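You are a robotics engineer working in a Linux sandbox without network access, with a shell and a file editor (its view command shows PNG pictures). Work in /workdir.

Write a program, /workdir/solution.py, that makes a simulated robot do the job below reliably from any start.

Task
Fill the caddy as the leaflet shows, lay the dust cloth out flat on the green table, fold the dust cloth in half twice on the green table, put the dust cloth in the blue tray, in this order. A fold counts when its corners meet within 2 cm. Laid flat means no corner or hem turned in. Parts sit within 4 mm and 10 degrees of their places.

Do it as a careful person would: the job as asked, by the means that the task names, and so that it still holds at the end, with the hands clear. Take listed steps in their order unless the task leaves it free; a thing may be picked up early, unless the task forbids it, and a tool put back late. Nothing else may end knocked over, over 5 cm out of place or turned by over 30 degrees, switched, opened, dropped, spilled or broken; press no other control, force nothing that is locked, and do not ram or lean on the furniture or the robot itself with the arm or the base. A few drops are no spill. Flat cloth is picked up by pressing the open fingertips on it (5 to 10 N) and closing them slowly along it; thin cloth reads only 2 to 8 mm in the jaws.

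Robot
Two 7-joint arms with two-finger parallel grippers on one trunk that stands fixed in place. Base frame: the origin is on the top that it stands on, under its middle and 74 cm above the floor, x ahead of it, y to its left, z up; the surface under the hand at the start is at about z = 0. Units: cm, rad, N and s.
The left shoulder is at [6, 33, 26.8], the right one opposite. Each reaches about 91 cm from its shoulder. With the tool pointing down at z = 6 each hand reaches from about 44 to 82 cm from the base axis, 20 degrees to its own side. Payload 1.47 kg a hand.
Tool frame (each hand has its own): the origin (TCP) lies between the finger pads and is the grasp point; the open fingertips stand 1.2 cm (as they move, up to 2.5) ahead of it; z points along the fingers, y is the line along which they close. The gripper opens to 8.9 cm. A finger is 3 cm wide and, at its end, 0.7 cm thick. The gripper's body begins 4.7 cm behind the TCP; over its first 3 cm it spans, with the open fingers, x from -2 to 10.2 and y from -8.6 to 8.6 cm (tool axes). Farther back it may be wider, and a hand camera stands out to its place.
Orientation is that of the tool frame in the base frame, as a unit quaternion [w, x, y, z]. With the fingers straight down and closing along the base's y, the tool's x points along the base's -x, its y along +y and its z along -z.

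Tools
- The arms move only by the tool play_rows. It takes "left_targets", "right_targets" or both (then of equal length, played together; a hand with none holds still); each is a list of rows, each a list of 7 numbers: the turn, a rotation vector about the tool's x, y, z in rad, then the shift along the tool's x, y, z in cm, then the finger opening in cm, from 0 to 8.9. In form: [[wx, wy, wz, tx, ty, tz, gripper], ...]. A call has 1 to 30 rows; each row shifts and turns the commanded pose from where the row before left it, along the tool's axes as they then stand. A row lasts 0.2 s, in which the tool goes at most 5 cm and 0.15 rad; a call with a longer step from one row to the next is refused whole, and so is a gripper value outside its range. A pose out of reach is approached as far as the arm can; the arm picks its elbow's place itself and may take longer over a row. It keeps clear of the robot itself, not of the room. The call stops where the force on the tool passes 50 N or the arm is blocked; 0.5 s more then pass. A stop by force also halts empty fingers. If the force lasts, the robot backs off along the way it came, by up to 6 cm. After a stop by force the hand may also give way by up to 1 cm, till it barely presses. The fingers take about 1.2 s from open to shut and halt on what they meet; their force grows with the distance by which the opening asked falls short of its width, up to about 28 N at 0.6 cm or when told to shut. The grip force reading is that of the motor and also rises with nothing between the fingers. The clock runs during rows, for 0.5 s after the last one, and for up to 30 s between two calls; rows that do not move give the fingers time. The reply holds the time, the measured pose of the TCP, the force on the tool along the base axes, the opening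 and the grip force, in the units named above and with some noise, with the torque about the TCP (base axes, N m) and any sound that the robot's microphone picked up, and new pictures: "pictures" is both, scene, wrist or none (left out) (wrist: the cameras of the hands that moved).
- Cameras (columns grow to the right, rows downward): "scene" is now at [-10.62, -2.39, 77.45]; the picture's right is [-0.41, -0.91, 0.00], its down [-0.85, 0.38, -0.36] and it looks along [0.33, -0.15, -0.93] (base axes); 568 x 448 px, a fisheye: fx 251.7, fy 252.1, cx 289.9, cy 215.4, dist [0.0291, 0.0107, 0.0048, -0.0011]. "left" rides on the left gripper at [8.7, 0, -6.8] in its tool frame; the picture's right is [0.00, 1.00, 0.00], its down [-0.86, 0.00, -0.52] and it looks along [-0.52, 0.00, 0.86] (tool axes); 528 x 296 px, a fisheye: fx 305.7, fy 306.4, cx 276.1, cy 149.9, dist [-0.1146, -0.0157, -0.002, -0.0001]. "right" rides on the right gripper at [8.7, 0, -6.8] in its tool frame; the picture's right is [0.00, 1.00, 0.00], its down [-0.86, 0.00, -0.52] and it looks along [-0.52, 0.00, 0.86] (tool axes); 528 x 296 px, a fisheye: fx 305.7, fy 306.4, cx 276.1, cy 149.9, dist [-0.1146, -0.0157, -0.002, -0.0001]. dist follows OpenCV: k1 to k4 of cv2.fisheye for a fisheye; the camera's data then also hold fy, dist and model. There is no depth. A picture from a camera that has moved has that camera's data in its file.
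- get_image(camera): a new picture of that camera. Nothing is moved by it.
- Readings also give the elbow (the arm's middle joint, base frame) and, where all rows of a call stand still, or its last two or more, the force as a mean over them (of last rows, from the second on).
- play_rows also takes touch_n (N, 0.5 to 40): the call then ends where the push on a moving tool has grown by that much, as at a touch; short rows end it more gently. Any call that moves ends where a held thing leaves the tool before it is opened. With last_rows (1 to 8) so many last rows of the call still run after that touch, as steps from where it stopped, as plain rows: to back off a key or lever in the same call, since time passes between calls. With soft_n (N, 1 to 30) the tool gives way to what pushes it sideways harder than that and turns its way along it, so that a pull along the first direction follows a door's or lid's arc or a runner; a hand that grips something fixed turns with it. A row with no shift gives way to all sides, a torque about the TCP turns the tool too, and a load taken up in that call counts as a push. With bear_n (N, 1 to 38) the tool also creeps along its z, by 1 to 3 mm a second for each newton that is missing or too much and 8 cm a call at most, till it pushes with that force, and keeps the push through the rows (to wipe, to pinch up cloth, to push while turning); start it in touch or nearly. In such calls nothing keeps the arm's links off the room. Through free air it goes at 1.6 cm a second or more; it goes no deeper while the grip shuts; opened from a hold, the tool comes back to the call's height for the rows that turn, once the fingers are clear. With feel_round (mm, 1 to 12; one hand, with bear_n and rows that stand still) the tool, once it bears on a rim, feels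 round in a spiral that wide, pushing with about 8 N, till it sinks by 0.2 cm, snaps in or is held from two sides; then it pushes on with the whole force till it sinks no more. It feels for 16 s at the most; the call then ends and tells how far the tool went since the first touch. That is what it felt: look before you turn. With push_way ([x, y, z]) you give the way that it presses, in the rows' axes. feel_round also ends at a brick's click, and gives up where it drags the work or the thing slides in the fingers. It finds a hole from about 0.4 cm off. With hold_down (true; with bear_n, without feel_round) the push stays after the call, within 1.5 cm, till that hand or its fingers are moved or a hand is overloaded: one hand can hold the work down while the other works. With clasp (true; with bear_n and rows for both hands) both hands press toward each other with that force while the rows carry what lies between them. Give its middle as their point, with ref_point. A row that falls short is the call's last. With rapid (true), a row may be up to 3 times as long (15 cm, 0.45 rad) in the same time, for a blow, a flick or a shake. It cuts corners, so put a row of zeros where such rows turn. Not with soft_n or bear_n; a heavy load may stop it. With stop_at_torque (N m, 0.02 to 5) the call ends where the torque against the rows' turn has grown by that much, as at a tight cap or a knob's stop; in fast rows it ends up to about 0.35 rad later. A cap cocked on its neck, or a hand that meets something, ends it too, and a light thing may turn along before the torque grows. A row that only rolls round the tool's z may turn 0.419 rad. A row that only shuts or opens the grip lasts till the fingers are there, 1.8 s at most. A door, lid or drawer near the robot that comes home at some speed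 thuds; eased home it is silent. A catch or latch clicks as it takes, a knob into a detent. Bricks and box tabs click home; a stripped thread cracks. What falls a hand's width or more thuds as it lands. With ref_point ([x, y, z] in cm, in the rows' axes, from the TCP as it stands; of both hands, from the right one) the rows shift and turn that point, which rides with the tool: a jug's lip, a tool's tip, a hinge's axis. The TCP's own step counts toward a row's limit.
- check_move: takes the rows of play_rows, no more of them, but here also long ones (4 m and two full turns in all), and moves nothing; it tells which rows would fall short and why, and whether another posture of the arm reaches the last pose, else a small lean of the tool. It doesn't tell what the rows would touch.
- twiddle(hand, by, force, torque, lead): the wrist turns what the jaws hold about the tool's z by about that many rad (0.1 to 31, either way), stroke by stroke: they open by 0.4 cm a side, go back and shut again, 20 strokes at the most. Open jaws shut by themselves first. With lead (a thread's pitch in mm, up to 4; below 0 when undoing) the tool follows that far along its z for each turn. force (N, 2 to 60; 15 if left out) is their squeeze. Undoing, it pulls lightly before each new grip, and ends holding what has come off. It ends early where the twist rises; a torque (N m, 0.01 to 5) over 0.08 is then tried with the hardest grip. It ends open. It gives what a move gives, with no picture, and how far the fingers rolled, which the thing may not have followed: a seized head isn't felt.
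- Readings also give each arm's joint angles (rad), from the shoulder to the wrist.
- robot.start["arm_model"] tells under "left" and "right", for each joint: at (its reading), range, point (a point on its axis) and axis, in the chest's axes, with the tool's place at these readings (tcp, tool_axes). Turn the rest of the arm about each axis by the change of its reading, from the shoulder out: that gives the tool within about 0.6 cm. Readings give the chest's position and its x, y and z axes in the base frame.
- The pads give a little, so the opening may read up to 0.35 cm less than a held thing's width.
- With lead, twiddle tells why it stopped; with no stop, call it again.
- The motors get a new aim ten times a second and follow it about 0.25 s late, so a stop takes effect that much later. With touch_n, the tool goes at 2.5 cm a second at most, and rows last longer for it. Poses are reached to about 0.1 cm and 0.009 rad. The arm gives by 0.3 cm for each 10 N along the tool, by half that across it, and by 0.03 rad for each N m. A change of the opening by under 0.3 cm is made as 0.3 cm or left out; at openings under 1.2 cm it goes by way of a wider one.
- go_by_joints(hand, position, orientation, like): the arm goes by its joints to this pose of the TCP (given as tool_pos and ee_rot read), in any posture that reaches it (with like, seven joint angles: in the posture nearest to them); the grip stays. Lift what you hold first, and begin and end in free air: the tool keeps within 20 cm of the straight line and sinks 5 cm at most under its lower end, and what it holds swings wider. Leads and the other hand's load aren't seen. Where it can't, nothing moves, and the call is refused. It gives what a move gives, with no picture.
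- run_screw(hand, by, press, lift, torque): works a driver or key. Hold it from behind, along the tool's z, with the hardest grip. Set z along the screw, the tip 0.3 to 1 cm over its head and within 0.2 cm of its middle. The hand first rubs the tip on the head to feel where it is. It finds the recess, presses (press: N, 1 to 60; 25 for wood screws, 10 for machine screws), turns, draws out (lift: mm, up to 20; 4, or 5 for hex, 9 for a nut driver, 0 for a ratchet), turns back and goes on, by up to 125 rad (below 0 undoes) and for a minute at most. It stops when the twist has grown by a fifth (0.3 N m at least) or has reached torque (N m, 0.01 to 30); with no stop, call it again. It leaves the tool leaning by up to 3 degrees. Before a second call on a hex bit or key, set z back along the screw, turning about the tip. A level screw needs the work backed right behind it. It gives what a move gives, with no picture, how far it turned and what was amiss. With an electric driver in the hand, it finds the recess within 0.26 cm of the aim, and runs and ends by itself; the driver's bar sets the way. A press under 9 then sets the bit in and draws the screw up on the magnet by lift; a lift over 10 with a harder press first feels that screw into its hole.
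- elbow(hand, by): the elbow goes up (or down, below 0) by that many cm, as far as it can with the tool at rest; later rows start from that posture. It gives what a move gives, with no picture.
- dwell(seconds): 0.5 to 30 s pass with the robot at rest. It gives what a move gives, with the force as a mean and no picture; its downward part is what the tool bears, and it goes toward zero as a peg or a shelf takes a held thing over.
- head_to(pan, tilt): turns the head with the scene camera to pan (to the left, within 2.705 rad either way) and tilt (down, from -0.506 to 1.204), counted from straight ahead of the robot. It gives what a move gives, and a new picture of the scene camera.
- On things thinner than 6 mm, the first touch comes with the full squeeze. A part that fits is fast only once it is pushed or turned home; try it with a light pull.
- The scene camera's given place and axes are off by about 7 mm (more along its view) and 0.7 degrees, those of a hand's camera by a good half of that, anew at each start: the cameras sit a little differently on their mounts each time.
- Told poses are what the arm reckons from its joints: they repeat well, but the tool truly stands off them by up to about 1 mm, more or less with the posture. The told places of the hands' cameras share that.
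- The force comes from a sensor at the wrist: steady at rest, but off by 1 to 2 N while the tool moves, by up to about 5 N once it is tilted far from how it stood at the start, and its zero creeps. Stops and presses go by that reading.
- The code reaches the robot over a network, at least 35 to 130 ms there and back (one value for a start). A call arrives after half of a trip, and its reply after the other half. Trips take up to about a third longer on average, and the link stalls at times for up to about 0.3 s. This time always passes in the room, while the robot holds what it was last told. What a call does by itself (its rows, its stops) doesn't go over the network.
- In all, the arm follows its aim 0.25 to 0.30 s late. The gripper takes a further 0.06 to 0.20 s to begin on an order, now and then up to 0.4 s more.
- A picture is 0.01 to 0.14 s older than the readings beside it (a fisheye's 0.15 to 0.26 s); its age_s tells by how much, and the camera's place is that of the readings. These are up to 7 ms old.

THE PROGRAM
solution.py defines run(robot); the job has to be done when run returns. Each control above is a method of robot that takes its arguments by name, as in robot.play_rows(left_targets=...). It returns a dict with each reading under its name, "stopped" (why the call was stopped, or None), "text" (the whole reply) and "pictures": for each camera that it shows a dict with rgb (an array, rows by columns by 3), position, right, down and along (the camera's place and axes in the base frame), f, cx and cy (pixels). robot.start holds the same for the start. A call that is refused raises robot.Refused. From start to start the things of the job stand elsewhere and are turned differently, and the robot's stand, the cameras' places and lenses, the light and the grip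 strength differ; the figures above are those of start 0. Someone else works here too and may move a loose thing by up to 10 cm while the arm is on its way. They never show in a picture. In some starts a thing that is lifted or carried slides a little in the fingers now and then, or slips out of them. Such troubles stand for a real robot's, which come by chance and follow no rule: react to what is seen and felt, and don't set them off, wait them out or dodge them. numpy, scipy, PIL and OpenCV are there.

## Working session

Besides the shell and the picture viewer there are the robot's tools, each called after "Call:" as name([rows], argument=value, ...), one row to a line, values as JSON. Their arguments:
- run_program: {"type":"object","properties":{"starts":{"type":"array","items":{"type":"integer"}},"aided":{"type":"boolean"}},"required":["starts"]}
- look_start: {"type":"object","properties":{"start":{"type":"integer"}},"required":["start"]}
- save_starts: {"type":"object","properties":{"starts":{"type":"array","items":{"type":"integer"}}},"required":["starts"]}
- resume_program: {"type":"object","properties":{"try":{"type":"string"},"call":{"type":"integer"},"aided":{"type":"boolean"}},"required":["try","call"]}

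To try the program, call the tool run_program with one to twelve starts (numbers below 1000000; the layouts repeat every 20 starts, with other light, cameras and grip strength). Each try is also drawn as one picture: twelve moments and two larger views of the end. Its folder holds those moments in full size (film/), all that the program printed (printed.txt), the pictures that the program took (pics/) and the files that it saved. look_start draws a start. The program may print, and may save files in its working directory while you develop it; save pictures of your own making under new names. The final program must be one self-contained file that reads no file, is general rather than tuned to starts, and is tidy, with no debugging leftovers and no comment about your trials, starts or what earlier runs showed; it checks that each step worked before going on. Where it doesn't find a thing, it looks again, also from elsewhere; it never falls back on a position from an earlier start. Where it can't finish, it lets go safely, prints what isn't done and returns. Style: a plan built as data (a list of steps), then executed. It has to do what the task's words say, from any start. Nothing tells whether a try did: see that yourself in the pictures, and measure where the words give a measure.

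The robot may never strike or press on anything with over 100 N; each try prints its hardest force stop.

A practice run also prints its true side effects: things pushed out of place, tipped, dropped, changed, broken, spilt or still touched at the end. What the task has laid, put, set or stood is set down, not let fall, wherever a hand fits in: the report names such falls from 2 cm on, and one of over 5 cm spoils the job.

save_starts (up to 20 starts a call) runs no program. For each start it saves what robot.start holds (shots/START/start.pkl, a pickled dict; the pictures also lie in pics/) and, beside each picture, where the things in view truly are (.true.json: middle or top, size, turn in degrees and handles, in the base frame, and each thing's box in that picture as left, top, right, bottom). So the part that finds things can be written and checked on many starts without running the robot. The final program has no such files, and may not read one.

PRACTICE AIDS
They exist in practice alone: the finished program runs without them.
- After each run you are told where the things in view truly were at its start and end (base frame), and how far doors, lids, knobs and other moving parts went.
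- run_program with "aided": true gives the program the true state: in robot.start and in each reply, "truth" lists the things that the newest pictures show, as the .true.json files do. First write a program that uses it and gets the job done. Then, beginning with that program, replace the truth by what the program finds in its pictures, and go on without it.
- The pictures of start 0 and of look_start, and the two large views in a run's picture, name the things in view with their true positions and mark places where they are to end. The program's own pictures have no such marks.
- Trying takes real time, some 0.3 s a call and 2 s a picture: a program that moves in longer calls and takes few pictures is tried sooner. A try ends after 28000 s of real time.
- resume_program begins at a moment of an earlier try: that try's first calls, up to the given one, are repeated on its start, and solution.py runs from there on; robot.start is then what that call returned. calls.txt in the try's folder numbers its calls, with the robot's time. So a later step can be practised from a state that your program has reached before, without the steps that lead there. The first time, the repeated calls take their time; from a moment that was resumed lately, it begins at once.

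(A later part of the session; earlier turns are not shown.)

```bash
cd /workdir; cat src/e_tray.py src/f_cloth.py
```

```text
# ---------------------------------------------------------------- the tray

TRAY_HALF, TRAY_TOP, TRAY_FLOOR, TRAY_WALL = np.array([12.0, 15.5]), 3.5, 0.4, 0.5
ASIDE = {LEFT: pose((30, 42), 30, 195), RIGHT: pose((30, -48), 32, 155)}


def tray_shape(camera):
    return box_edges(camera, TRAY_HALF, TRAY_TOP)


def tray_pattern(u, v):
    outside = np.maximum(np.abs(u) - TRAY_HALF[0], np.abs(v) - TRAY_HALF[1])
    return np.where((outside < 2.5) & (outside > -2.5), (outside < 0) * 1.0, np.nan)


def tints(rgb):
    """How red and how yellow each colour is, whatever its brightness."""
    logs = np.log(rgb + 6)
    return logs[..., 0] - logs[..., 1], logs[..., 1] - logs[..., 2]


def table_tint(view):
    """The tints of the table, which is the greenest large surface that isn't blue or yellow."""
    rgb = view.colours(Grid(8, 48, -45, 40, 0.5).points(0))
    red, yellow = tints(rgb)
    plain = (rgb[..., 1] > 50) & (yellow > 0) & (yellow < 0.4)
    if plain.sum() < 50:
        raise Trouble('the table is not in view')
    green = plain & (red < np.percentile(red[plain], 12) + 0.06)
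    return np.median(red[green]), np.median(yellow[green])


def table_edge(view, start, way, tray):
    """How far the table reaches along a way from the points of a line on it."""
    steps = np.arange(0, 26, 0.1)
    points = start[:, None] + steps[:, None] * way
    slopes = gaussian_filter1d(np.log(view.colours(points) + 6), 2, axis=1, order=1)
    slopes[gap_to_box(points, tray, TRAY_HALF + 3, TRAY_TOP) < 0] = np.nan
    slopes = np.ma.median(np.ma.masked_invalid(slopes), 0).filled(0)
    change = norm(slopes - slopes.mean(1, keepdims=True)) + 0.1 * np.abs(slopes.mean(1))
    return start[0] @ way + steps[np.argmax(change > 0.5 * change.max()):][:8][
        np.argmax(change[np.argmax(change > 0.5 * change.max()):][:8])]


class Tray:
    """The left hand slides the tray out of the way to make room for the cloth, and back."""

    def __init__(self, arms):
        self.arms = arms
        self.where = self.home = None
        self.far_edge = self.left_edge = None

    def search(self, views):
        likeness, where = best_place(views, Grid(10, 56, -25, 50, 0.5), TRAY_TOP - 1, blueness, tray_pattern, 23, range(0, 180, 3))
        return where if likeness > 0.55 else None

    def locate(self):
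        """Find the tray from above, trying one place after another."""
        spots = [(27, 12), (30, 28), (30, -4)]
        for xy in spots if self.where is None else [self.where[:2] - (5, 0)] + spots:
            self.arms.rise(LEFT, 20)
            self.arms.go({LEFT: pose((max(xy[0], 27), xy[1]), 38, 180, (22, 0))}, rest=1)
            view = self.arms.look(LEFT)
            rough = self.search([view])
            if rough is not None:
                where, (share,), _ = fit_shape([view], tray_shape, blueness, rough, (5, 5, 0, 20, 0, 0), (1.5, 0.8, 0.5))
                if share > 0.3:
                    self.where = where
                    return view
        raise Trouble('the tray was not found')

    def calibrate(self):
        """See the tray from three sides, which shows how the camera sits on the hand, and find the table's edges."""
        for _ in range(3):
            views = [self.locate()]
            for turn in (-70, 0, 70):
                yaw = 175 + turn
                self.arms.go({LEFT: pose(np.maximum(self.where[:2], (29, -99)) - unit(yaw) * 2, 34, yaw, unit(yaw) * -12)}, rest=1)
                views.append(self.arms.look(LEFT))
            where, shares, mount = fit_shape(views, tray_shape, blueness, self.where, (5, 5, 0, 20, 0, 0),
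                                             (1.3, 0.8, 0.5, 0.3), np.zeros(6))
            if min(shares) > 0.4:
                self.where = self.home = where
                self.arms.mount[LEFT] = mount
                return
        raise Trouble('the tray could not be measured')

    def find_edges(self):
        self.arms.go({LEFT: pose((44, 22), 36, 180, (24, 0))}, rest=1)
        view = self.arms.look(LEFT)
        self.far_edge = table_edge(view, np.linspace((40, -10, 0), (40, 36, 0), 46), np.array([1, 0, 0]), self.where)
        self.left_edge = table_edge(view, np.linspace((20, 34, 0), (self.far_edge - 1, 34, 0), 40), np.array([0, 1, 0]), self.where)

    def slide(self, goal):
        """Slide the tray by its right wall, by way of the middle of the table, clear of the arm's foot."""
        arms = self.arms
        for _ in range(5):
            self.locate()
            yaw = nearest(self.where[3], goal[3], 180)
            if norm((self.where - goal)[:2]) < 1.5 and abs(yaw - goal[3]) < 4:
                return
            start = pose(self.where, 0, yaw)
            lane = self.lane()
            path = [goal] if abs((start - goal)[1]) < 4 else [pose((lane, start[1]), 0, 90), pose((lane, goal[1]), 0, 90), goal]
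            wall = pose(to_base(start, (TRAY_WALL / 2 - TRAY_HALF[0], 0, 0)), TRAY_TOP + 0.4, yaw + 90)
            arms.go({LEFT: at_height(wall, 10)}, opening={LEFT: 3.0})
            if arms.move({LEFT: wall}, step=0.5, touch_n=6):
                arms.fingers({LEFT: 0})
                if arms.width(LEFT) > 0.1:
                    arms.move(*[{LEFT: carried(wall, start, p)} for p in path], step=0.5, touch_n=14)
                arms.fingers({LEFT: 3.0})
            arms.rise(LEFT, 12)
            self.where = goal
        raise Trouble('the tray could not be moved')

    def measure(self):
        self.arms.reading = self.arms.robot.head_to(pan=0, tilt=1.05)
        self.calibrate()
        self.find_edges()

    def lane(self):
        return min(33.0, self.far_edge - 16.0)

    def slide_aside(self):
        self.slide(pose((self.lane(), min(self.left_edge - 8, 42)), 0, 90))

    def slide_to_packet(self):
        self.slide(pose((self.lane(), 26.5), 0, 90))

    def slide_home(self):
        self.slide(pose(self.home, 0, nearest(self.home[3], 90, 180)))


# ---------------------------------------------------------------- seeing the cloth

LONG, SHORT = 44.5, 31.0
HALO = 0.7  # by so much the cloth looks larger than it is


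def cloth_cells(view, points, table):
    """At which of a table of points cloth is seen: warmer than the table, but neither wood nor a white arm."""
    rgb = cv2.GaussianBlur(view.colours(points), (0, 0), 0.8)
    (red, yellow), (table_red, table_yellow) = tints(rgb), table
    with np.errstate(invalid='ignore'):
        return (red - table_red > 0.12) & (np.abs(yellow - table_yellow - 0.02) < 0.13) & (rgb[..., 1] > 45)


def outline_of(cells, grid):
    """The outline of the largest patch of cells, counter-clockwise in steps of 2 mm, or None."""
    cells = cv2.morphologyEx(cells.astype(np.uint8), cv2.MORPH_CLOSE, np.ones((3, 3)))
    contours = cv2.findContours(cells, cv2.RETR_EXTERNAL, cv2.CHAIN_APPROX_NONE)[0]
    largest = max(contours, key=cv2.contourArea, default=None)
    if largest is None or cv2.contourArea(largest) * grid.cell ** 2 < 12:
        return None
    points = largest[:, 0, ::-1] * grid.cell + grid.origin
    if cv2.contourArea(points.astype(np.float32), oriented=True) < 0:
        points = points[::-1]
    points = gaussian_filter1d(points, 1.0, axis=0, mode='wrap')
    along = np.concatenate([[0], np.cumsum(norm(np.diff(points, axis=0)))])
    return np.stack([np.interp(np.arange(0, along[-1], 0.2), along, points[:, i]) for i in (0, 1)], 1)


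def tips_of(outline):
    """The points that stick out of an outline: (how much like a corner, place, outward heading), best first."""
    def wedge(reach):
        back, ahead = np.roll(outline, reach, 0) - outline, np.roll(outline, -reach, 0) - outline
        return np.degrees(np.arctan2(cross(ahead, back), (ahead * back).sum(1))) % 360, back, ahead

    angles = np.array([wedge(reach)[0] for reach in (6, 12, 20)])
    _, back, ahead = wedge(15)
    sharpness = angles.mean(0)
    tips = []
    for i in np.flatnonzero(sharpness < 140):
        if sharpness[i] <= np.take(sharpness, range(i - 10, i + 11), mode='wrap').min():
            likeness = 1 - np.abs(angles[:, i] - (98, 90, 88)).mean() / 45
            tips.append((likeness, outline[i], heading(-back[i] / norm(back[i]) - ahead[i] / norm(ahead[i]))))
    return sorted(tips, key=lambda tip: -tip[0])


def is_covered(view, tip, outward):
    """Whether the hem of another layer shows, as a dark line, across the cloth behind a tip."""
    back, across = np.meshgrid(np.arange(4, 15, 0.08), np.linspace(-2.5, 2.5, 40), indexing='ij')
    for turn in range(40, 141, 2):
        xy = tip - back[..., None] * unit(outward) + across[..., None] * unit(outward + turn)
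        light = np.log(view.colours(np.insert(xy, 2, 0.4, axis=-1))[..., 1] + 6)
        if np.nan_to_num(np.median(gaussian_filter1d(light, 1.5, axis=0, order=2), 1)).max() > 0.008:
            return True
    return False


def area(outline):
    return cv2.contourArea(outline.astype(np.float32))


def farthest(outline, way):
    return outline[np.argmax(outline @ unit(way))]


class Sheet:
    """The rectangle that an outline comes nearest to.  Its way is the heading of the sides that run outward."""

    def __init__(self, outline):
        self.outline = outline
        self.way = nearest(cv2.minAreaRect(outline.astype(np.float32))[2], 0, 90)
        for _ in range(2):
            local = np.stack([outline @ unit(self.way), outline @ unit(self.way + 90)], 1)
            low, high = local.min(0), local.max(0)
            side = np.argmin(np.hstack([local - low, high - local]), 1)
            slopes = [np.polyfit(local[side == i, 1 - i % 2], local[side == i, i % 2], 1)[0] * (1 if i % 2 else -1)
                      for i in range(4) if np.sum(side == i) > 10]
            self.way += math.degrees(np.median(slopes))
        local = np.stack([outline @ unit(self.way), outline @ unit(self.way + 90)], 1)
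        near, right, far, left = (np.median(local[side == i, i % 2]) if np.any(side == i) else 0 for i in range(4))
        self.middle = unit(self.way) * (near + far) / 2 + unit(self.way + 90) * (right + left) / 2
        self.depth, self.width = far - near - HALO, left - right - HALO
        outside = np.max(np.hstack([(near, right) - local, local - (far, left)]), 1)
        self.flaw = np.abs(outside).max()

    def point(self, out, across):
        return self.middle + unit(self.way) * out + unit(self.way + 90) * across

    def measures(self, depth, width, slack, flaw):
        return abs(self.depth - depth) < slack and abs(self.width - width) < slack and self.flaw < flaw


# ---------------------------------------------------------------- handling the cloth

PINCH_OPENING, PINCH_INSET = 5.6, 3.6


class Cloth:
    """Looking at the cloth, pinching it and dragging it."""

    def __init__(self, arms, caddy, tray):
        self.arms, self.caddy, self.tray = arms, caddy, tray
        self.outward = {LEFT: 0.0, RIGHT: 0.0}
        self.view, self.table_tints, self.handled = None, {}, False

    @property
    def edge(self):
        return self.tray.far_edge

    @property
    def centre(self):
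        """The y of the middle of the free part of the table, between the tray and the caddy."""
        caddy = to_base(self.caddy.where, [(u, v, 0) for u in CADDY_HALF[0] * np.array([-1, 1]) for v in (-CADDY_HALF[1], CADDY_HALF[1])])
        return float(np.clip((self.tray.where[1] - TRAY_HALF[0] + caddy[:, 1].max() + 5) / 2, -7.5, 2))

    def cells(self, camera, grid, z=0.3, margin=0.6):
        """The cells of the table on which a camera now sees cloth."""
        x, y = np.moveaxis(grid.xy, -1, 0)
        on_table = (x > 6) & (x < self.edge - margin) & (y < self.tray.left_edge - 2)
        self.view = self.arms.look(camera)
        if camera not in self.table_tints:
            self.table_tints[camera] = table_tint(self.view)
        return cloth_cells(self.view, grid.points(z), self.table_tints[camera]) & on_table

    def overview(self):
        """The outline as the head shows it, without the sliver of floor that it may place on the table's edge."""
        grid = Grid(6, 60, -60, 48, 0.25)
        cells = self.cells('scene', grid, margin=1.5).astype(np.uint8)
        brink = grid.xy[..., 0] > self.edge - 3.5
        cells[brink] = cv2.morphologyEx(cells, cv2.MORPH_OPEN, np.ones((9, 1)), borderValue=0)[brink]
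        outline = outline_of(cells, grid)
        if outline is None:
            raise Trouble('the cloth is not in view')
        return outline

    def from_above(self, hand, xy, z, height=0.3):
        """The outline as a hand's camera shows it from above a place."""
        self.arms.go(self.arms.raised(14, hand), {hand: pose((max(xy[0] + 0.3 * (32 - z), 28), xy[1]), z, 180, (21, 0))},
                     opening={hand: WIDE_OPEN}, rest=1)
        grid = Grid.around(xy, min(0.8 * z, 32), 0.12)
        outline = outline_of(self.cells(hand, grid, height), grid)
        if outline is None:
            raise Trouble('the cloth is not where it was')
        return outline

    def aside(self, *hands):
        raised = {hand: pose(p, p[2], p[3], p[4:] / 2) for hand, p in self.arms.raised(20, *hands).items()}
        self.arms.go(raised, {hand: ASIDE[hand] for hand in hands})

    def room(self, p):
        """The least gap between a pinching hand and the things on the table."""
        points = to_base(p, hand_outline(PINCH_OPENING))
        return min(self.caddy.room(points), gap_to_box(points, self.tray.where, TRAY_HALF, TRAY_TOP).min())

    def pinch_pose(self, hand, tip, outward, later=None):
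        """The pose for pinching a tip along its heading; with later, one that can then be turned to that heading."""
        xy = tip - unit(outward) * PINCH_INSET
        middle = azimuth(hand, xy) + 180

        def strain(p):
            turned = 0 if later is None else abs(p[3] + nearest(later - outward, 0) - 180)
            return max(abs(p[3] - middle), turned) + 200 * (self.room(p) < 1)

        return min((pose(xy, 3.2, nearest(outward + turn, middle)) for turn in (-90, 90)), key=strain)

    def can_pinch(self, hand, tip, outward):
        p = self.pinch_pose(hand, tip, outward)
        return 21 < norm(p[:2] - SHOULDER[hand]) < 69 and norm(p[:2]) > 17 and self.room(p) > 1

    def holds(self, hand):
        return self.arms.opening[hand] == 0 and self.arms.width(hand) > 0.08

    def squeeze(self, poses):
        """Press open fingers on the cloth and close them slowly; whether all of them then hold it."""
        arms = self.arms
        arms.go({hand: at_height(p, 9) for hand, p in poses.items()}, {hand: at_height(p, 6.5) for hand, p in poses.items()})
        arms.move(poses, step=0.5, touch_n=6)
        openings = [PINCH_OPENING] * 2 + list(np.linspace(PINCH_OPENING, 0, 7))
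        arms.opening.update({hand: 0 for hand in poses})
        arms.play({hand: [[0] * 6 + [float(opening)] for opening in openings] for hand in poses}, bear_n=7)
        return min(map(arms.width, poses)) > 0.195

    def look_at_tip(self, hand, tip, outward, later=None):
        """The place and the heading of a tip as seen from close by, or None if it is gone."""
        arms = self.arms
        if not self.can_pinch(hand, tip, outward):
            return None
        hover = at_height(self.pinch_pose(hand, tip, outward, later), 13)
        arms.go(arms.raised(13, hand), {hand: at_height(hover, np.clip(arms.pose(hand)[2], 13, 20))}, {hand: hover},
                opening={hand: PINCH_OPENING}, rest=1)
        grid = Grid.around(tip, 14, 0.12)
        outline = outline_of(self.cells(hand, grid), grid)
        if outline is None or norm(outline - tip).min() > 3:
            return None
        tips = [t for t in tips_of(outline) if norm(t[1] - tip) < 4.5 and abs(nearest(t[2] - outward, 0)) < 60]
        if tips:
            return max(tips, key=lambda t: t[0] - norm(t[1] - tip) / 4)[1:]
        return farthest(outline[norm(outline - tip) < 3.5], outward), outward

    def pinch_tip(self, hand, tip, outward, later=None):
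        """Pinch a tip of the cloth; False if it is gone or won't be caught."""
        for _ in range(3):
            seen = self.look_at_tip(hand, tip, outward, later)
            if seen is None:
                break
            tip, outward = seen
            low = self.pinch_pose(hand, tip, outward, later)
            self.outward[hand] = outward - low[3]
            if self.squeeze({hand: low}):
                return True
            self.let_go(hand)
        return False

    def let_go(self, *hands):
        self.arms.fingers({hand: PINCH_OPENING for hand in hands})
        self.arms.move(self.arms.raised(14, *hands))

    def drag(self, starts, goals, yaws):
        """Press the closed fingers of both hands on the cloth and slide it over the table."""
        arms = self.arms

        def at(places, z):
            return {hand: upright(hand, places[hand], z, yaws[hand]) for hand in SIDE}

        arms.go(arms.raised(12, LEFT, RIGHT), at(starts, 10), at(starts, 2.4), opening={LEFT: 0, RIGHT: 0})
        arms.move(at(starts, 0.6), step=0.5, touch_n=4)
        arms.move(opening={LEFT: 0, RIGHT: 0}, rest=3, bear_n=4)
        pressed = {hand: to_base(arms.pose(hand), UP * -2.6)[2] for hand in SIDE}
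        arms.move({hand: upright(hand, goals[hand], pressed[hand], yaws[hand]) for hand in SIDE}, step=0.6, bear_n=4)
        arms.go(arms.raised(5, LEFT, RIGHT), arms.raised(14, LEFT, RIGHT), step=2.5)

    def take_up(self):
        """Pinch the cloth; gives the hand that holds it.

        A heap is taken by a tip.  Once handled, the cloth may be folded, and only falls open if taken by its middle.
        """
        for attempt in range(3 * self.handled, 8):
            middle = self.overview().mean(0)
            hand = RIGHT if middle[1] < 5 else LEFT
            self.aside(OTHER[hand])
            outline = self.from_above(hand, middle, 30)
            tips = [tip[1:] for tip in tips_of(outline) if self.can_pinch(hand, *tip[1:])]
            if tips and attempt < 3:
                caught = self.pinch_tip(hand, *tips[attempt % len(tips)])
            else:
                self.arms.fingers({hand: PINCH_OPENING})
                caught = self.squeeze({hand: upright(hand, outline.mean(0), 0.6, 180 + 40 * (attempt % 3 - 1))})
            if caught:
                self.handled = True
                return hand
            self.let_go(hand)
            self.aside(hand)
        raise Trouble('the cloth could not be pinched')

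    def set_down(self):
        """Put down what the hands still hold of the cloth, on the free part of the table, and take them aside."""
        arms = self.arms
        arms.fingers(dict(arms.opening), rest=3)
        holder = next((hand for hand in (RIGHT, LEFT) if self.holds(hand)), None)
        for hand in SIDE:
            if hand != holder:
                self.let_go(hand)
                self.aside(hand)
        if holder is not None:
            over = easy_pose(holder, (34, -12), 48)
            arms.move(arms.raised(30, holder), {holder: over}, {holder: at_height(over, 7)}, step=3)
            self.let_go(holder)
            self.aside(holder)

    def make_room(self):
        """Get the cloth off the tray, if it has fallen there, and slide the tray aside."""
        self.set_down()
        for _ in range(3):
            self.tray.locate()
            self.aside(LEFT)
            outline = np.insert(self.overview(), 2, 0, axis=1)
            if gap_to_box(outline, self.tray.where, TRAY_HALF, TRAY_TOP).min() > -0.5:
                self.tray.slide_aside()
                self.aside(LEFT)
                return
            self.take_up()
            self.set_down()
        raise Trouble('the cloth could not be got off the tray')
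```

```bash
cd /workdir; cat src/g_spread.py src/h_fold.py src/i_plan.py; cat dev/tail_full.py dev/exp.py dev/spy.py dev/build.sh
```

```text
# ---------------------------------------------------------------- laying the cloth flat

DIAGONAL_SPAN, EDGE_SPAN, DIP = 52.0, 38.5, 7.0


def lowest_change(high, low, xy, way):
    """The ray to the lowest point that the cloth comes to between two level views of a place, or None."""
    def upright_plane(places):
        return np.concatenate([xy + places[..., 1:] * unit(way + 90), places[..., :1]], -1)

    grid = Grid(-2, 36, -17, 17, 0.15)
    gain = np.median((high.rgb + 1) / (low.rgb + 1))
    old, new = (np.minimum(np.nan_to_num(view.colours(upright_plane(grid.xy))) * factor, 235 * min(gain, 1))
                for view, factor in ((high, 1), (low, gain)))
    old, new = (cv2.GaussianBlur(colours, (0, 0), 1.0) for colours in (old, new))
    outline = outline_of((norm(new - old) > 0.2 * high.rgb.mean()) & (redness(new) > -10), grid)
    if outline is None:
        return None
    return low.place, upright_plane(outline[outline[:, 0] < outline[:, 0].min() + 0.3].mean(0)) - low.place


class Spreader:
    """Finds the corners of the cloth by letting it hang, and lays it out by those of a long edge."""

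    def __init__(self, cloth):
        self.cloth, self.arms = cloth, cloth.arms
        self.span, self.outward, self.changer = None, 90, RIGHT

    def apart(self, x, z, span=None):
        """Both hands with their corners pointing outward, as far as the wrists allow."""
        poses = {}
        for hand, side in SIDE.items():
            xy = (x, self.cloth.centre + side * (span or self.span - 1) / 2)
            tip, middle = self.cloth.outward[hand], azimuth(hand, xy) + 180
            yaw = 180 + side * 90 if tip is None else nearest(side * self.outward - tip, 180)
            poses[hand] = upright(hand, xy, z, np.clip(yaw, middle - 135, middle + 135))
        return poses

    def stretch(self, x, z, outward, least, most):
        """Hold the cloth up between the hands and draw them apart till it is taut; False if one of them loses it."""
        arms = self.arms
        self.outward = outward
        if arms.move(arms.raised(16, LEFT, RIGHT), self.apart(x, z, least), step=3, rest=1):
            arms.move(self.apart(x, z, most), step=0.5, touch_n=2.5)
            self.span = norm((arms.pose(LEFT) - arms.pose(RIGHT))[:2])
            return all(map(self.cloth.holds, SIDE))
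        return False

    def find_lowest(self, hand, plumb):
        """The lowest point of the hanging cloth, seen from two sides as it is let down and lifted again, or None."""
        arms, holder = self.arms, OTHER[hand]
        heights, rays = [arms.pose(holder), shifted(arms.pose(holder), z=-DIP)], []
        for way, order in ((180 + SIDE[hand] * 45, 1), (180 + SIDE[hand] * 95, -1)):
            arms.go({hand: pose(plumb - unit(way) * 18, 23, way, unit(way) * 52)}, opening={hand: WIDE_OPEN}, rest=2)
            views = [arms.look(hand)]
            arms.go({holder: heights[::order][1]}, step=1.5, rest=3)
            views.append(arms.look(hand))
            rays.append(lowest_change(*views[::order], plumb, way))
        if None in rays:
            return None
        tip, miss = meeting_point(rays)
        return tip + UP * DIP if miss < 1.2 and norm(tip[:2] - plumb) < 15 else None

    def catch_lowest(self, holder, top):
        """Let the cloth hang from one hand; the other takes its lowest point, which is a corner, by its faces."""
        arms, cloth, hand = self.arms, self.cloth, OTHER[holder]
        plumb, side = np.array([cloth.edge - 15, cloth.centre]), SIDE[hand]
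        out = azimuth(holder, plumb)
        arms.go(arms.raised(30, holder))
        for twist, turn in ((70, 80), (35, 80), (100, 60), (55, 55), (85, 80), (20, 70)):
            arms.go({holder: fingertips(plumb, top, out + 180 + side * twist, unit(out) * 55)}, step=3.5)
            tip = self.find_lowest(hand, plumb)
            if not cloth.holds(holder):
                break
            if tip is None:
                continue
            lift = min(19 - tip[2], 66 - top)
            top += lift
            if lift < -10:
                continue
            way = 180 + side * turn
            grip = pose(tip[:2] + unit(way) * 0.5, max(tip[2] + lift + 2.6, 14), way, unit(way) * 80)
            arms.go({hand: shifted(grip, unit(way) * -13), holder: shifted(arms.pose(holder), z=lift)}, step=3)
            arms.go({hand: grip}, step=2)
            arms.fingers({hand: 0})
            if cloth.holds(hand):
                cloth.outward[hand] = None
                arms.go({hand: shifted(grip, (0, side * 8), 4),
                         holder: pose(plumb - (2, side * 13), grip[2] + 14, 180 + side * 20)}, step=3)
                return
            arms.go({hand: shifted(grip, unit(way) * -14)}, opening={hand: WIDE_OPEN})
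        raise Trouble('the hanging corner of the cloth could not be caught')

    def change_over(self):
        """Laid down by its diagonal, the cloth shows two flaps; one hand changes over to the tip of the upper one.

        Gives the hand that keeps its corner.
        """
        arms, cloth = self.arms, self.cloth
        arms.go(self.apart(22, 28), self.apart(19, 25), step=2, rest=3)
        arms.go(self.apart(26, 19), self.apart(cloth.edge - 5, 4), step=2, rest=1)
        hand, keeper = self.changer, OTHER[self.changer]
        tips = [(tip, outward) for _, tip, outward in tips_of(cloth.overview())
                if tip[0] < cloth.edge - 20 and abs(norm(tip - arms.pose(keeper)[:2]) - 41) < 5]
        cloth.let_go(hand)
        if tips:
            arms.go({keeper: shifted(arms.pose(keeper), (-2, -SIDE[keeper] * 5), 1)}, step=2)
            seen = cloth.look_at_tip(hand, *tips[0], SIDE[hand] * 135)
            if seen is None or is_covered(cloth.view, *seen):
                self.changer = keeper
            else:
                cloth.pinch_tip(hand, *seen, SIDE[hand] * 135)
        return keeper

    def take_long_edge(self):
        """Pass the cloth from corner to corner till the hands hold its diagonal, and from that get to a long edge."""
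        arms, cloth = self.arms, self.cloth
        holder = cloth.take_up()
        for attempt in range(7):
            self.catch_lowest(holder, 66 if attempt else 62)
            holder = OTHER[holder]
            if attempt and self.stretch(34, 28, 90, 34, DIAGONAL_SPAN) and self.span > DIAGONAL_SPAN - 4:
                holder = self.change_over()
                if cloth.holds(OTHER[holder]) and self.stretch(40, 32, 135, 28, 46) and abs(self.span - EDGE_SPAN - 1) < 5:
                    return
            if cloth.holds(OTHER[holder]):
                arms.go(self.apart(34, 28, 25), step=3)
            if not cloth.holds(holder):
                break
            cloth.let_go(OTHER[holder])
            cloth.aside(OTHER[holder])
        raise Trouble('the hands did not get to the ends of a long edge')

    def lay_inward(self):
        """Draw the hanging cloth in over the table's edge, which smooths its free corners."""
        edge = self.cloth.edge
        self.arms.go(self.apart(edge + 6, 32), self.apart(edge + 6, 9), step=3, rest=2)
        self.arms.go(self.apart(edge - 4, 5.5), self.apart(edge - 26, 2.5), self.apart(edge - 30, 0.6), step=2)
        self.cloth.let_go(LEFT, RIGHT)

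    def lay_outward(self):
        """Take the cloth by its far corners and lay it anew; let go beyond the table's edge, they fall open."""
        arms, cloth = self.arms, self.cloth
        cloth.aside(LEFT, RIGHT)
        outline = cloth.overview()
        if area(outline) < 0.72 * LONG * SHORT or abs(norm(farthest(outline, 45) - farthest(outline, -45)) - LONG) > 4:
            raise Trouble('the cloth has not come open')
        for hand, side in SIDE.items():
            if not any(cloth.pinch_tip(hand, farthest(cloth.overview(), side * 45), side * 45) for _ in range(2)):
                raise Trouble('a far corner of the cloth could not be pinched')
        if not self.stretch(40, 32, 45, 28, 46) or abs(self.span - EDGE_SPAN) > 4.5:
            raise Trouble('the hands do not hold a long edge of the cloth')
        arms.go(self.apart(18, 32.5), step=3, rest=4)
        arms.go(self.apart(20, 28.5), self.apart(28, 21.5), self.apart(46, 4.5), self.apart(cloth.edge + 2.5, 1.4), step=2)
        cloth.let_go(LEFT, RIGHT)

    def smooth(self):
        """Drag the cloth in by its near corners till it lies square and wholly on the table."""
        cloth = self.cloth
        self.arms.go(self.arms.raised(14, RIGHT), {RIGHT: pose((44, -34), 26, 180)})
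        outline = cloth.from_above(LEFT, (cloth.edge - 16, cloth.centre), 47)
        starts = {hand: farthest(outline, side * 135) - unit(side * 135) * 3.2 for hand, side in SIDE.items()}
        span = norm(starts[LEFT] - starts[RIGHT])
        goals = {hand: (cloth.edge - SHORT, cloth.centre + side * (span / 2 + 0.1)) for hand, side in SIDE.items()}
        self.arms.go({LEFT: upright(LEFT, starts[LEFT], 16, 135)})
        cloth.drag(starts, goals, {LEFT: 135, RIGHT: 225})

    def is_flat(self):
        cloth = self.cloth
        cloth.aside(RIGHT)
        return Sheet(cloth.from_above(LEFT, (cloth.edge - 17, cloth.centre), 47)).measures(SHORT, LONG, 1.0, 1.05)

    def lay_flat(self):
        self.take_long_edge()
        self.lay_inward()
        for _ in range(3):
            if self.is_flat():
                return
            self.lay_outward()
            self.smooth()
        if not self.is_flat():
            raise Trouble('the cloth does not lie flat')


# ---------------------------------------------------------------- folding and stowing the cloth
# A path lists, for the lower fingertips of both hands: how far along, height, pitch and opening.

FIRST_FOLD = [(14, 18, -20, 0), (-3, 2.5, -35, 0), (-5, 1, -38, 0)]
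FIRST_RELEASE = [(-8.6, 1.4, -38, 4), (-12.5, 8, -30, 4)]
UNDER_THE_EDGE = [(3.8, 1, 30, 7), (3.8, -2.6, 33, 7), (0.3, -2.6, 40, 7)]
GRIP_TWO_LAYERS = [(0.3, 0.2, 40, 4), (0, 0.4, 40, 2.5), (0, 0.4, 40, 0)]
GRIP_FOUR_LAYERS = [(0.3, 0.4, 40, 4), (-0.3, 0.7, 40, 2.5), (-0.3, 0.7, 40, 0)]
OFF_THE_TABLE = [(3, 4, 25, 0), (5, 18, 8, 0), (6, 31, 0, 0)]
BACK_OVER_THE_EDGE = [(6, 20, 0, 0), (-8, 15, -8, 0), (-27.5, 9.5, -8, 0), (-20, 11.5, 0, 0)]
SECOND_FOLD = [(-8.4, 6.3, 35, 0), (-3.4, 1.6, 35, 0)]
SECOND_RELEASE = [(-1.4, 1.7, 35, 2.5), (2.6, 3, 22, 2.5), (2.6, 10, 10, 2.5)]
INTO_THE_TRAY = [(-3, 18.5, 25, 0), (-3, 14, 25, 0), (5, 11.5, 25, 0), (11.5, 6, 28, 0), (15.5, 2.5, 30, 0)]
TRAY_RELEASE = [(17, 2.3, 35, 2.5), (19.5, 2.5, 18, 2.5), (20.5, 6, 10, 2.5), (20.5, 14, 0, 2.5)]
GRIP_SPAN = 17.9


class Folder:
    """Folds the flat cloth with both hands and carries it to the tray."""

    def __init__(self, cloth):
        self.cloth, self.arms, self.tray = cloth, cloth.arms, cloth.tray
        self.sheet = None

    def along(self, path, origin, way, span=GRIP_SPAN):
        return [(side_by_side(origin + unit(way) * out, z, way, span, pitch, opening), opening)
                for out, z, pitch, opening in path]

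    def inspect(self, xy, z, depth, width, slack, flaw, height=0.4):
        """Measure the cloth from above; it has to be a rectangle of this size."""
        self.cloth.aside(RIGHT)
        self.sheet = Sheet(self.cloth.from_above(LEFT, xy, z, height))
        if not self.sheet.measures(depth, width, slack, flaw):
            raise Trouble('the edges of the cloth do not meet')

    def fold_once(self):
        """Pinch the cloth at both ends of its middle line, lift it so that it hangs doubled, and lay it down."""
        arms, cloth = self.arms, self.cloth
        self.inspect((cloth.edge - 17, cloth.centre), 47, SHORT, LONG, 1.2, 1.3, 0.2)
        span = self.sheet.depth - 3.6
        pinches = side_by_side(self.sheet.middle, 0.6, self.sheet.way - 90, span)
        arms.go({LEFT: at_height(pinches[LEFT], 16)}, {hand: at_height(p, 14) for hand, p in pinches.items()},
                opening={LEFT: PINCH_OPENING, RIGHT: PINCH_OPENING})
        if not cloth.squeeze(pinches):
            raise Trouble('the middle of the cloth could not be pinched')
        origin = np.array([cloth.edge - 1.5 - SHORT / 2, 0])
        arms.go(arms.raised(20, LEFT, RIGHT), side_by_side(origin + (0, -26), 22.5, -90, span, -20), step=2.5, rest=4)
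        arms.go(*self.along(FIRST_FOLD, origin, -90, span), step=2, rest=1)
        arms.move(*self.along(FIRST_RELEASE, origin, -90, span), step=0.8)
        self.inspect(origin + (0, -4), 32, SHORT, LONG / 2 + 0.2, 0.9, 1.4)

    def drag_to_edge(self, overhang):
        """Slide the folded cloth till its far end stands a little over the edge, where fingers can get under it."""
        sheet, cloth = self.sheet, self.cloth
        starts = {hand: sheet.point(sheet.depth / 2 - 6, side * GRIP_SPAN / 2) for hand, side in SIDE.items()}
        goals = {hand: (cloth.edge + overhang - 6, side * GRIP_SPAN / 2) for hand, side in SIDE.items()}
        self.arms.go({LEFT: upright(LEFT, starts[LEFT] + (0, 4), 16, 270)}, {RIGHT: upright(RIGHT, starts[RIGHT] - (0, 8), 14, 270)})
        cloth.drag(starts, goals, {LEFT: 270, RIGHT: 270})

    def grip_at_edge(self, path, least):
        arms, brink = self.arms, np.array([self.cloth.edge, 0])
        arms.go(side_by_side(brink + (2, 0), 8, 0, GRIP_SPAN, 30, 7), opening={LEFT: 7, RIGHT: 7})
        arms.move(*self.along(UNDER_THE_EDGE, brink, 0), step=1, touch_n=8)
        arms.move(*self.along(path, brink, 0), step=0.6, rest=2)
        if min(arms.width(LEFT), arms.width(RIGHT)) < least:
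            raise Trouble('the fingers did not get all the layers of the cloth')

    def free_end(self):
        """The middle of the far end of the half that lies on the table, and its outward heading."""
        grid = Grid(self.cloth.edge - 11, self.cloth.edge, -18, 18, 0.1)
        outline = outline_of(self.cloth.cells(LEFT, grid) | self.cloth.cells(RIGHT, grid), grid)
        if outline is None:
            raise Trouble('the free end of the cloth is not in view')
        end = Sheet(outline)
        if abs(end.width - LONG / 2) > 1.5 or outline[:, 0].max() > self.cloth.edge - 1:
            raise Trouble('the free end of the cloth is out of place')
        return end.point(end.depth / 2, 0), end.way

    def fold_again(self):
        """Grip one end by its faces, lay the cloth so that the other is the far one, and bring the first onto it."""
        arms, brink = self.arms, np.array([self.cloth.edge, 0])
        self.drag_to_edge(2.0)
        self.grip_at_edge(GRIP_TWO_LAYERS, 0.22)
        arms.go(*self.along(OFF_THE_TABLE, brink, 0), step=2, rest=3)
        arms.go(*self.along(BACK_OVER_THE_EDGE, brink, 0), step=1.5, rest=1)
        end, way = self.free_end()
        arms.go(*self.along(SECOND_FOLD, end, way), step=1.5)
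        arms.move(*self.along(SECOND_RELEASE, end, way), step=0.6)
        self.inspect(end - (SHORT / 4, 0), 24, SHORT / 2 + 0.1, LONG / 2 + 0.2, 1.0, 1.5, 0.8)

    def stow(self):
        """Bring the tray up to the folded cloth, carry the cloth over by its open end and trail it in."""
        arms, tray = self.arms, self.tray
        self.drag_to_edge(2.7)
        self.cloth.aside(RIGHT)
        tray.slide_to_packet()
        arms.go({LEFT: pose((48, 16), 20, 270), RIGHT: pose((48, -16), 20, 270)})
        self.grip_at_edge(GRIP_FOUR_LAYERS, 0.35)
        way = nearest(tray.where[3], 90, 180) - 180
        wall = tray.where[:2] - unit(way) * (TRAY_HALF[0] - TRAY_WALL)
        turning = [((self.cloth.edge - 2, 0), 6, 0, 35), ((46, 0), 20, 0, 25), ((40, 8), 20, -30, 25), ((36, 18), 20, -60, 25),
                   (wall + unit(way) * 8, 19, way, 25)]
        arms.go(*[side_by_side(xy, z, heading_there, GRIP_SPAN, pitch) for xy, z, heading_there, pitch in turning], step=2.5)
        arms.go(*self.along(INTO_THE_TRAY, wall, way), step=1.5)
        arms.move(*self.along(TRAY_RELEASE, wall, way), step=0.8)
        self.inspect(tray.where[:2], 26, LONG / 2 + 0.2, SHORT / 2 + 0.1, 1.2, 1.6, 1.2)
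        outline = np.insert(self.sheet.outline, 2, 0, axis=1)
        if gap_to_box(outline, tray.where, TRAY_HALF, TRAY_TOP).max() > 0:
            raise Trouble('the cloth is not wholly in the tray')


# ---------------------------------------------------------------- the plan

FRESH_STARTS = 8


def plan(arms, caddy, tray, cloth):
    """The steps of the job: what is to be done, how, and the step to go back to if it does not come off."""
    spreader, folder = Spreader(cloth), Folder(cloth)
    again = 'make room for the cloth'
    return [
        ('measure the caddy', caddy.calibrate, None),
        *[(f'put the {name} in the caddy', lambda name=name: caddy.stow(name), None) for name in PARTS],
        ('take the right hand aside', lambda: cloth.aside(RIGHT), None),
        ('measure the tray and the table', tray.measure, None),
        (again, cloth.make_room, again),
        ('lay the cloth flat', spreader.lay_flat, again),
        ('fold the cloth in half', folder.fold_once, again),
        ('fold the cloth in half again', folder.fold_again, again),
        ('put the cloth in the tray', folder.stow, again),
        ('slide the tray back to its place', tray.slide_home, None),
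        ('take the hands clear', lambda: cloth.aside(LEFT, RIGHT), None),
    ]


def run(robot):
    arms = Arms(robot)
    caddy, tray = Caddy(arms), Tray(arms)
    cloth = Cloth(arms, caddy, tray)
    steps = plan(arms, caddy, tray, cloth)
    names = [name for name, _, _ in steps]
    index, fresh_starts = 0, FRESH_STARTS
    while index < len(steps):
        name, action, back_to = steps[index]
        try:
            action()
            index += 1
        except (Trouble, robot.Refused) as trouble:
            print(f'Could not {name}: {trouble}.')
            if back_to is None or fresh_starts == 0:
                print('Not done:', '; '.join(names[index:]))
                return
            index, fresh_starts = names.index(back_to), fresh_starts - 1
    print('The job is done.')
SPY = None
def note(*a): res('n%d t%d' % (SPY.n, SPY.t), *a)
def cloth_truth():
    c = [t for t in SPY.truth if t['name'] == 'dust cloth']
    if not c or 'own_corners' not in c[0]: return ''
    C = np.array(c[0]['own_corners']); return 'true sides %s open %s top %s' % (sides(C).tolist(), c[0]['lies_open'], c[0]['top_z'])
def after(owner, name, tell):
    f = getattr(owner, name)
    def wrapped(*a, **k):
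        r = f(*a, **k); note(name, tell(r, *a)); return r
    setattr(owner, name, wrapped)
after(Spreader, 'stretch', lambda r, s, *a: '%s %.1f w %s' % (r, s.span or 0, [s.arms.width(h) for h in SIDE]))
after(Spreader, 'catch_lowest', lambda r, s, h, *a: '%s w %s' % (OTHER[h], s.arms.width(OTHER[h])))
def true_lowest():
    c = [t for t in SPY.truth if t['name'] == 'dust cloth']
    return sorted(c[0]['own_corners'], key=lambda q: q[2])[:2] if c and 'own_corners' in c[0] else ''
after(Spreader, 'find_lowest', lambda r, s, *a: '%s true %s' % (None if r is None else r.round(1), true_lowest()))
after(Cloth, 'pinch_tip', lambda r, s, h, *a: '%s %s w %s' % (h, r, s.arms.width(h)))
_cov = is_covered
def is_covered(*a):
    r = _cov(*a); note('covered', r); return r
after(Sheet, 'measures', lambda r, s, *a: '%s mid %s way %.1f %.1f x %.1f flaw %.1f %s' % (r, s.middle.round(1), s.way, s.depth, s.width, s.flaw, cloth_truth()))
after(Folder, 'grip_at_edge', lambda r, s, *a: [s.arms.width(h) for h in SIDE])
after(Folder, 'free_end', lambda r, s, *a: '%s %.1f' % (r[0].round(1), r[1]))
after(Tray, 'find_edges', lambda r, s: '%.1f %.1f home %s' % (s.far_edge, s.left_edge, s.home[[0, 1, 3]].round(1)))
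real_plan, real_run = plan, run
def dump(objs, name):
    arms, caddy, tray, cloth = objs
    state = [{k: v for k, v in o.__dict__.items() if k not in ('robot', 'reading', 'arms', 'caddy', 'tray', 'view')} for o in objs]
    pickle.dump((name, state), open('state_%d.pkl' % SPY.n, 'wb'))
RESUME, FRESH_STARTS, STOP_AFTER, NO_CADDY = None, 1, None, False
def plan(*objs):
    steps = real_plan(*objs); out = []; skip = [None]
    if RESUME:
        skip[0], state = pickle.load(open(RESUME, 'rb'))
        for o, d in zip(objs, state): o.__dict__.update(d)
        if 'left_tool_pos' not in objs[0].reading: objs[0].reading = SPY.dwell(seconds=0.5)
    for name, action, back in steps:
        def step(name=name, action=action):
            if skip[0] and name != skip[0]: return
            skip[0] = None
            if NO_CADDY and 'in the caddy' in name: return
            dump(objs, name); note('>>', name)
            try: action()
            except Exception as e:
                note('!!', repr(e)[:200], '@', '>'.join(f.name for f in traceback.extract_tb(e.__traceback__)[1:] if f.name not in ('wrapped', '<lambda>'))); raise
            if name == STOP_AFTER: raise SystemExit
        out.append((name, step, back))
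    return out
def run(robot):
    global SPY, print
    SPY = Spy(robot); said = []; real_print = print; print = lambda *a, **k: real_print(*a, **k) if k else said.append(' '.join(map(str, a)))
    try: real_run(SPY)
    except SystemExit: said.append('stopped early')
    finally: real_print(len(said) - 1, 'troubles;', said[-1][:100] if said else '')
def setup(robot, state):
    global SPY
    SPY = Spy(robot); arms = Arms(SPY); caddy, tray = Caddy(arms), Tray(arms); cloth = Cloth(arms, caddy, tray)
    for o, d in zip((arms, caddy, tray, cloth), pickle.load(open('/workdir/runs/' + state, 'rb'))[1]): o.__dict__.update(d)
    if 'left_tool_pos' not in arms.reading: arms.reading = SPY.dwell(seconds=0.5)
    for h in SIDE: arms.opening[h] = 0 if arms.width(h) < 1.5 else round(min(arms.width(h), 8.9), 1)
    return SPY, arms, caddy, tray, cloth
def rep(tag, cam='scene'):
    C, t = corners(SPY, cam); note(tag, str(C.tolist()).replace(' ', ''), sides(C), t['lies_open'], t['top_z']); return C

# ---- dev only
import sys, time, json, pickle, traceback
np.set_printoptions(precision=2, suppress=True, linewidth=200)
LOG = open('log.txt', 'w', buffering=1)
def log(*a): print(*a, file=LOG)
class Spy:
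    def __init__(s, robot): s.r = robot; s.start = robot.start; s.n = 0; s.truth = robot.start.get('truth', []); s.t = 0; s.Refused = robot.Refused
    def __getattr__(s, name):
        f = getattr(s.r, name)
        def call(**kw):
            r = f(**kw); s.n += 1
            if r.get('truth'): s.truth = r['truth']
            who = '>'.join(fr.name for fr in traceback.extract_stack()[:-1] if fr.name not in ('play', 'move', 'go', 'run', '<module>', 'call', 'wrapped', '<lambda>', '<genexpr>', 'real_run', 'step') and 'solution' in fr.filename)
            s.t = r.get('t', s.t)
            if name == 'get_image':
                c = [t for t in r.get('truth') or [] if t['name'] == 'dust cloth']
                log(s.n, who, 'PIC', kw['camera'], *([str(c[0].get('own_corners')).replace(' ', ''), c[0].get('lies_open'), c[0].get('top_z')] if c else [])); return r
            if name == 'head_to': log(s.n, who, 'HEAD '); return r
            if 'left_tool_pos' not in r: log(s.n, who, name, r['text'][:100]); return r
            a = Arms.__new__(Arms); a.reading = r
            hands = [h for h in (LEFT, RIGHT) if h + '_targets' in kw or kw.get('hand') == h]
            odd = [l[l.find("(row"):][:130] if "(row" in l else l[:150] for l in r['text'].split('\n') if any(w in l for w in ('out of reach', 'sound', 'fall short', 'felt', 'sank'))]
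            log(s.n, who, 't%.0f' % r['t'], *[f"{h[0]}{a.pose(h).round(1).tolist()} F{a.force(h).round(1).tolist()} w{a.width(h)} e{np.round(r[h+'_elbow']).astype(int).tolist()}".replace(' ', '').replace('F', ' F').replace('w', ' w').replace('e[', ' e[') for h in hands], (r['stopped'] or '').split(':')[-1][:42], *odd)
            return r
        return call
def trace(owner, *names):
    for name in names:
        def make(f, name):
            def wrapped(*a, **k):
                r = f(*a, **k); log('   =', name, *[x for x in a if isinstance(x, str)], str(r)[:300].replace('array', '').replace('\n', '')); return r
            return wrapped
        if isinstance(owner, dict): owner[name] = make(owner[name], name)
        else: setattr(owner, name, make(getattr(owner, name), name))
def truth(robot, tag='', cam='scene'):
    r = robot.get_image(camera=cam)
    for t in robot.truth:
        if t['name'] == 'dust cloth':
            log('   TRUTH', tag, t['own_corners'], 'open', t['lies_open'], 'top', t['top_z']); return np.array(t['own_corners'])

def corners(robot, cam='scene'):
    robot.get_image(camera=cam)
    t = [t for t in robot.truth if t['name'] == 'dust cloth'][0]
    return np.array(t['own_corners']), t
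def sides(C): return np.array([norm(C[i] - C[j]) for i, j in ((0,1),(2,3),(1,2),(0,3),(0,2),(1,3))]).round(1)
RES = open('res.txt', 'w', buffering=1)
def res(*a): print(*a, file=RES)
def report(robot, tag):
    C, t = corners(robot); res(tag, 'n', robot.n, sides(C), C.tolist(), t['lies_open'], t['top_z']); return C

def variant(options):
    import os
    f = '/workdir/my/counter'; k = int(open(f).read()) if os.path.exists(f) else 0
    open(f, 'w').write(str(k + 1)); res('variant', options[k % len(options)]); return options[k % len(options)]
#!/bin/bash
cd /workdir; cat src/*.py > solution.py
if [ -n "$1" ]; then cat dev/spy.py "$1" >> solution.py; fi
python3 -m py_compile solution.py && wc -l solution.py
```

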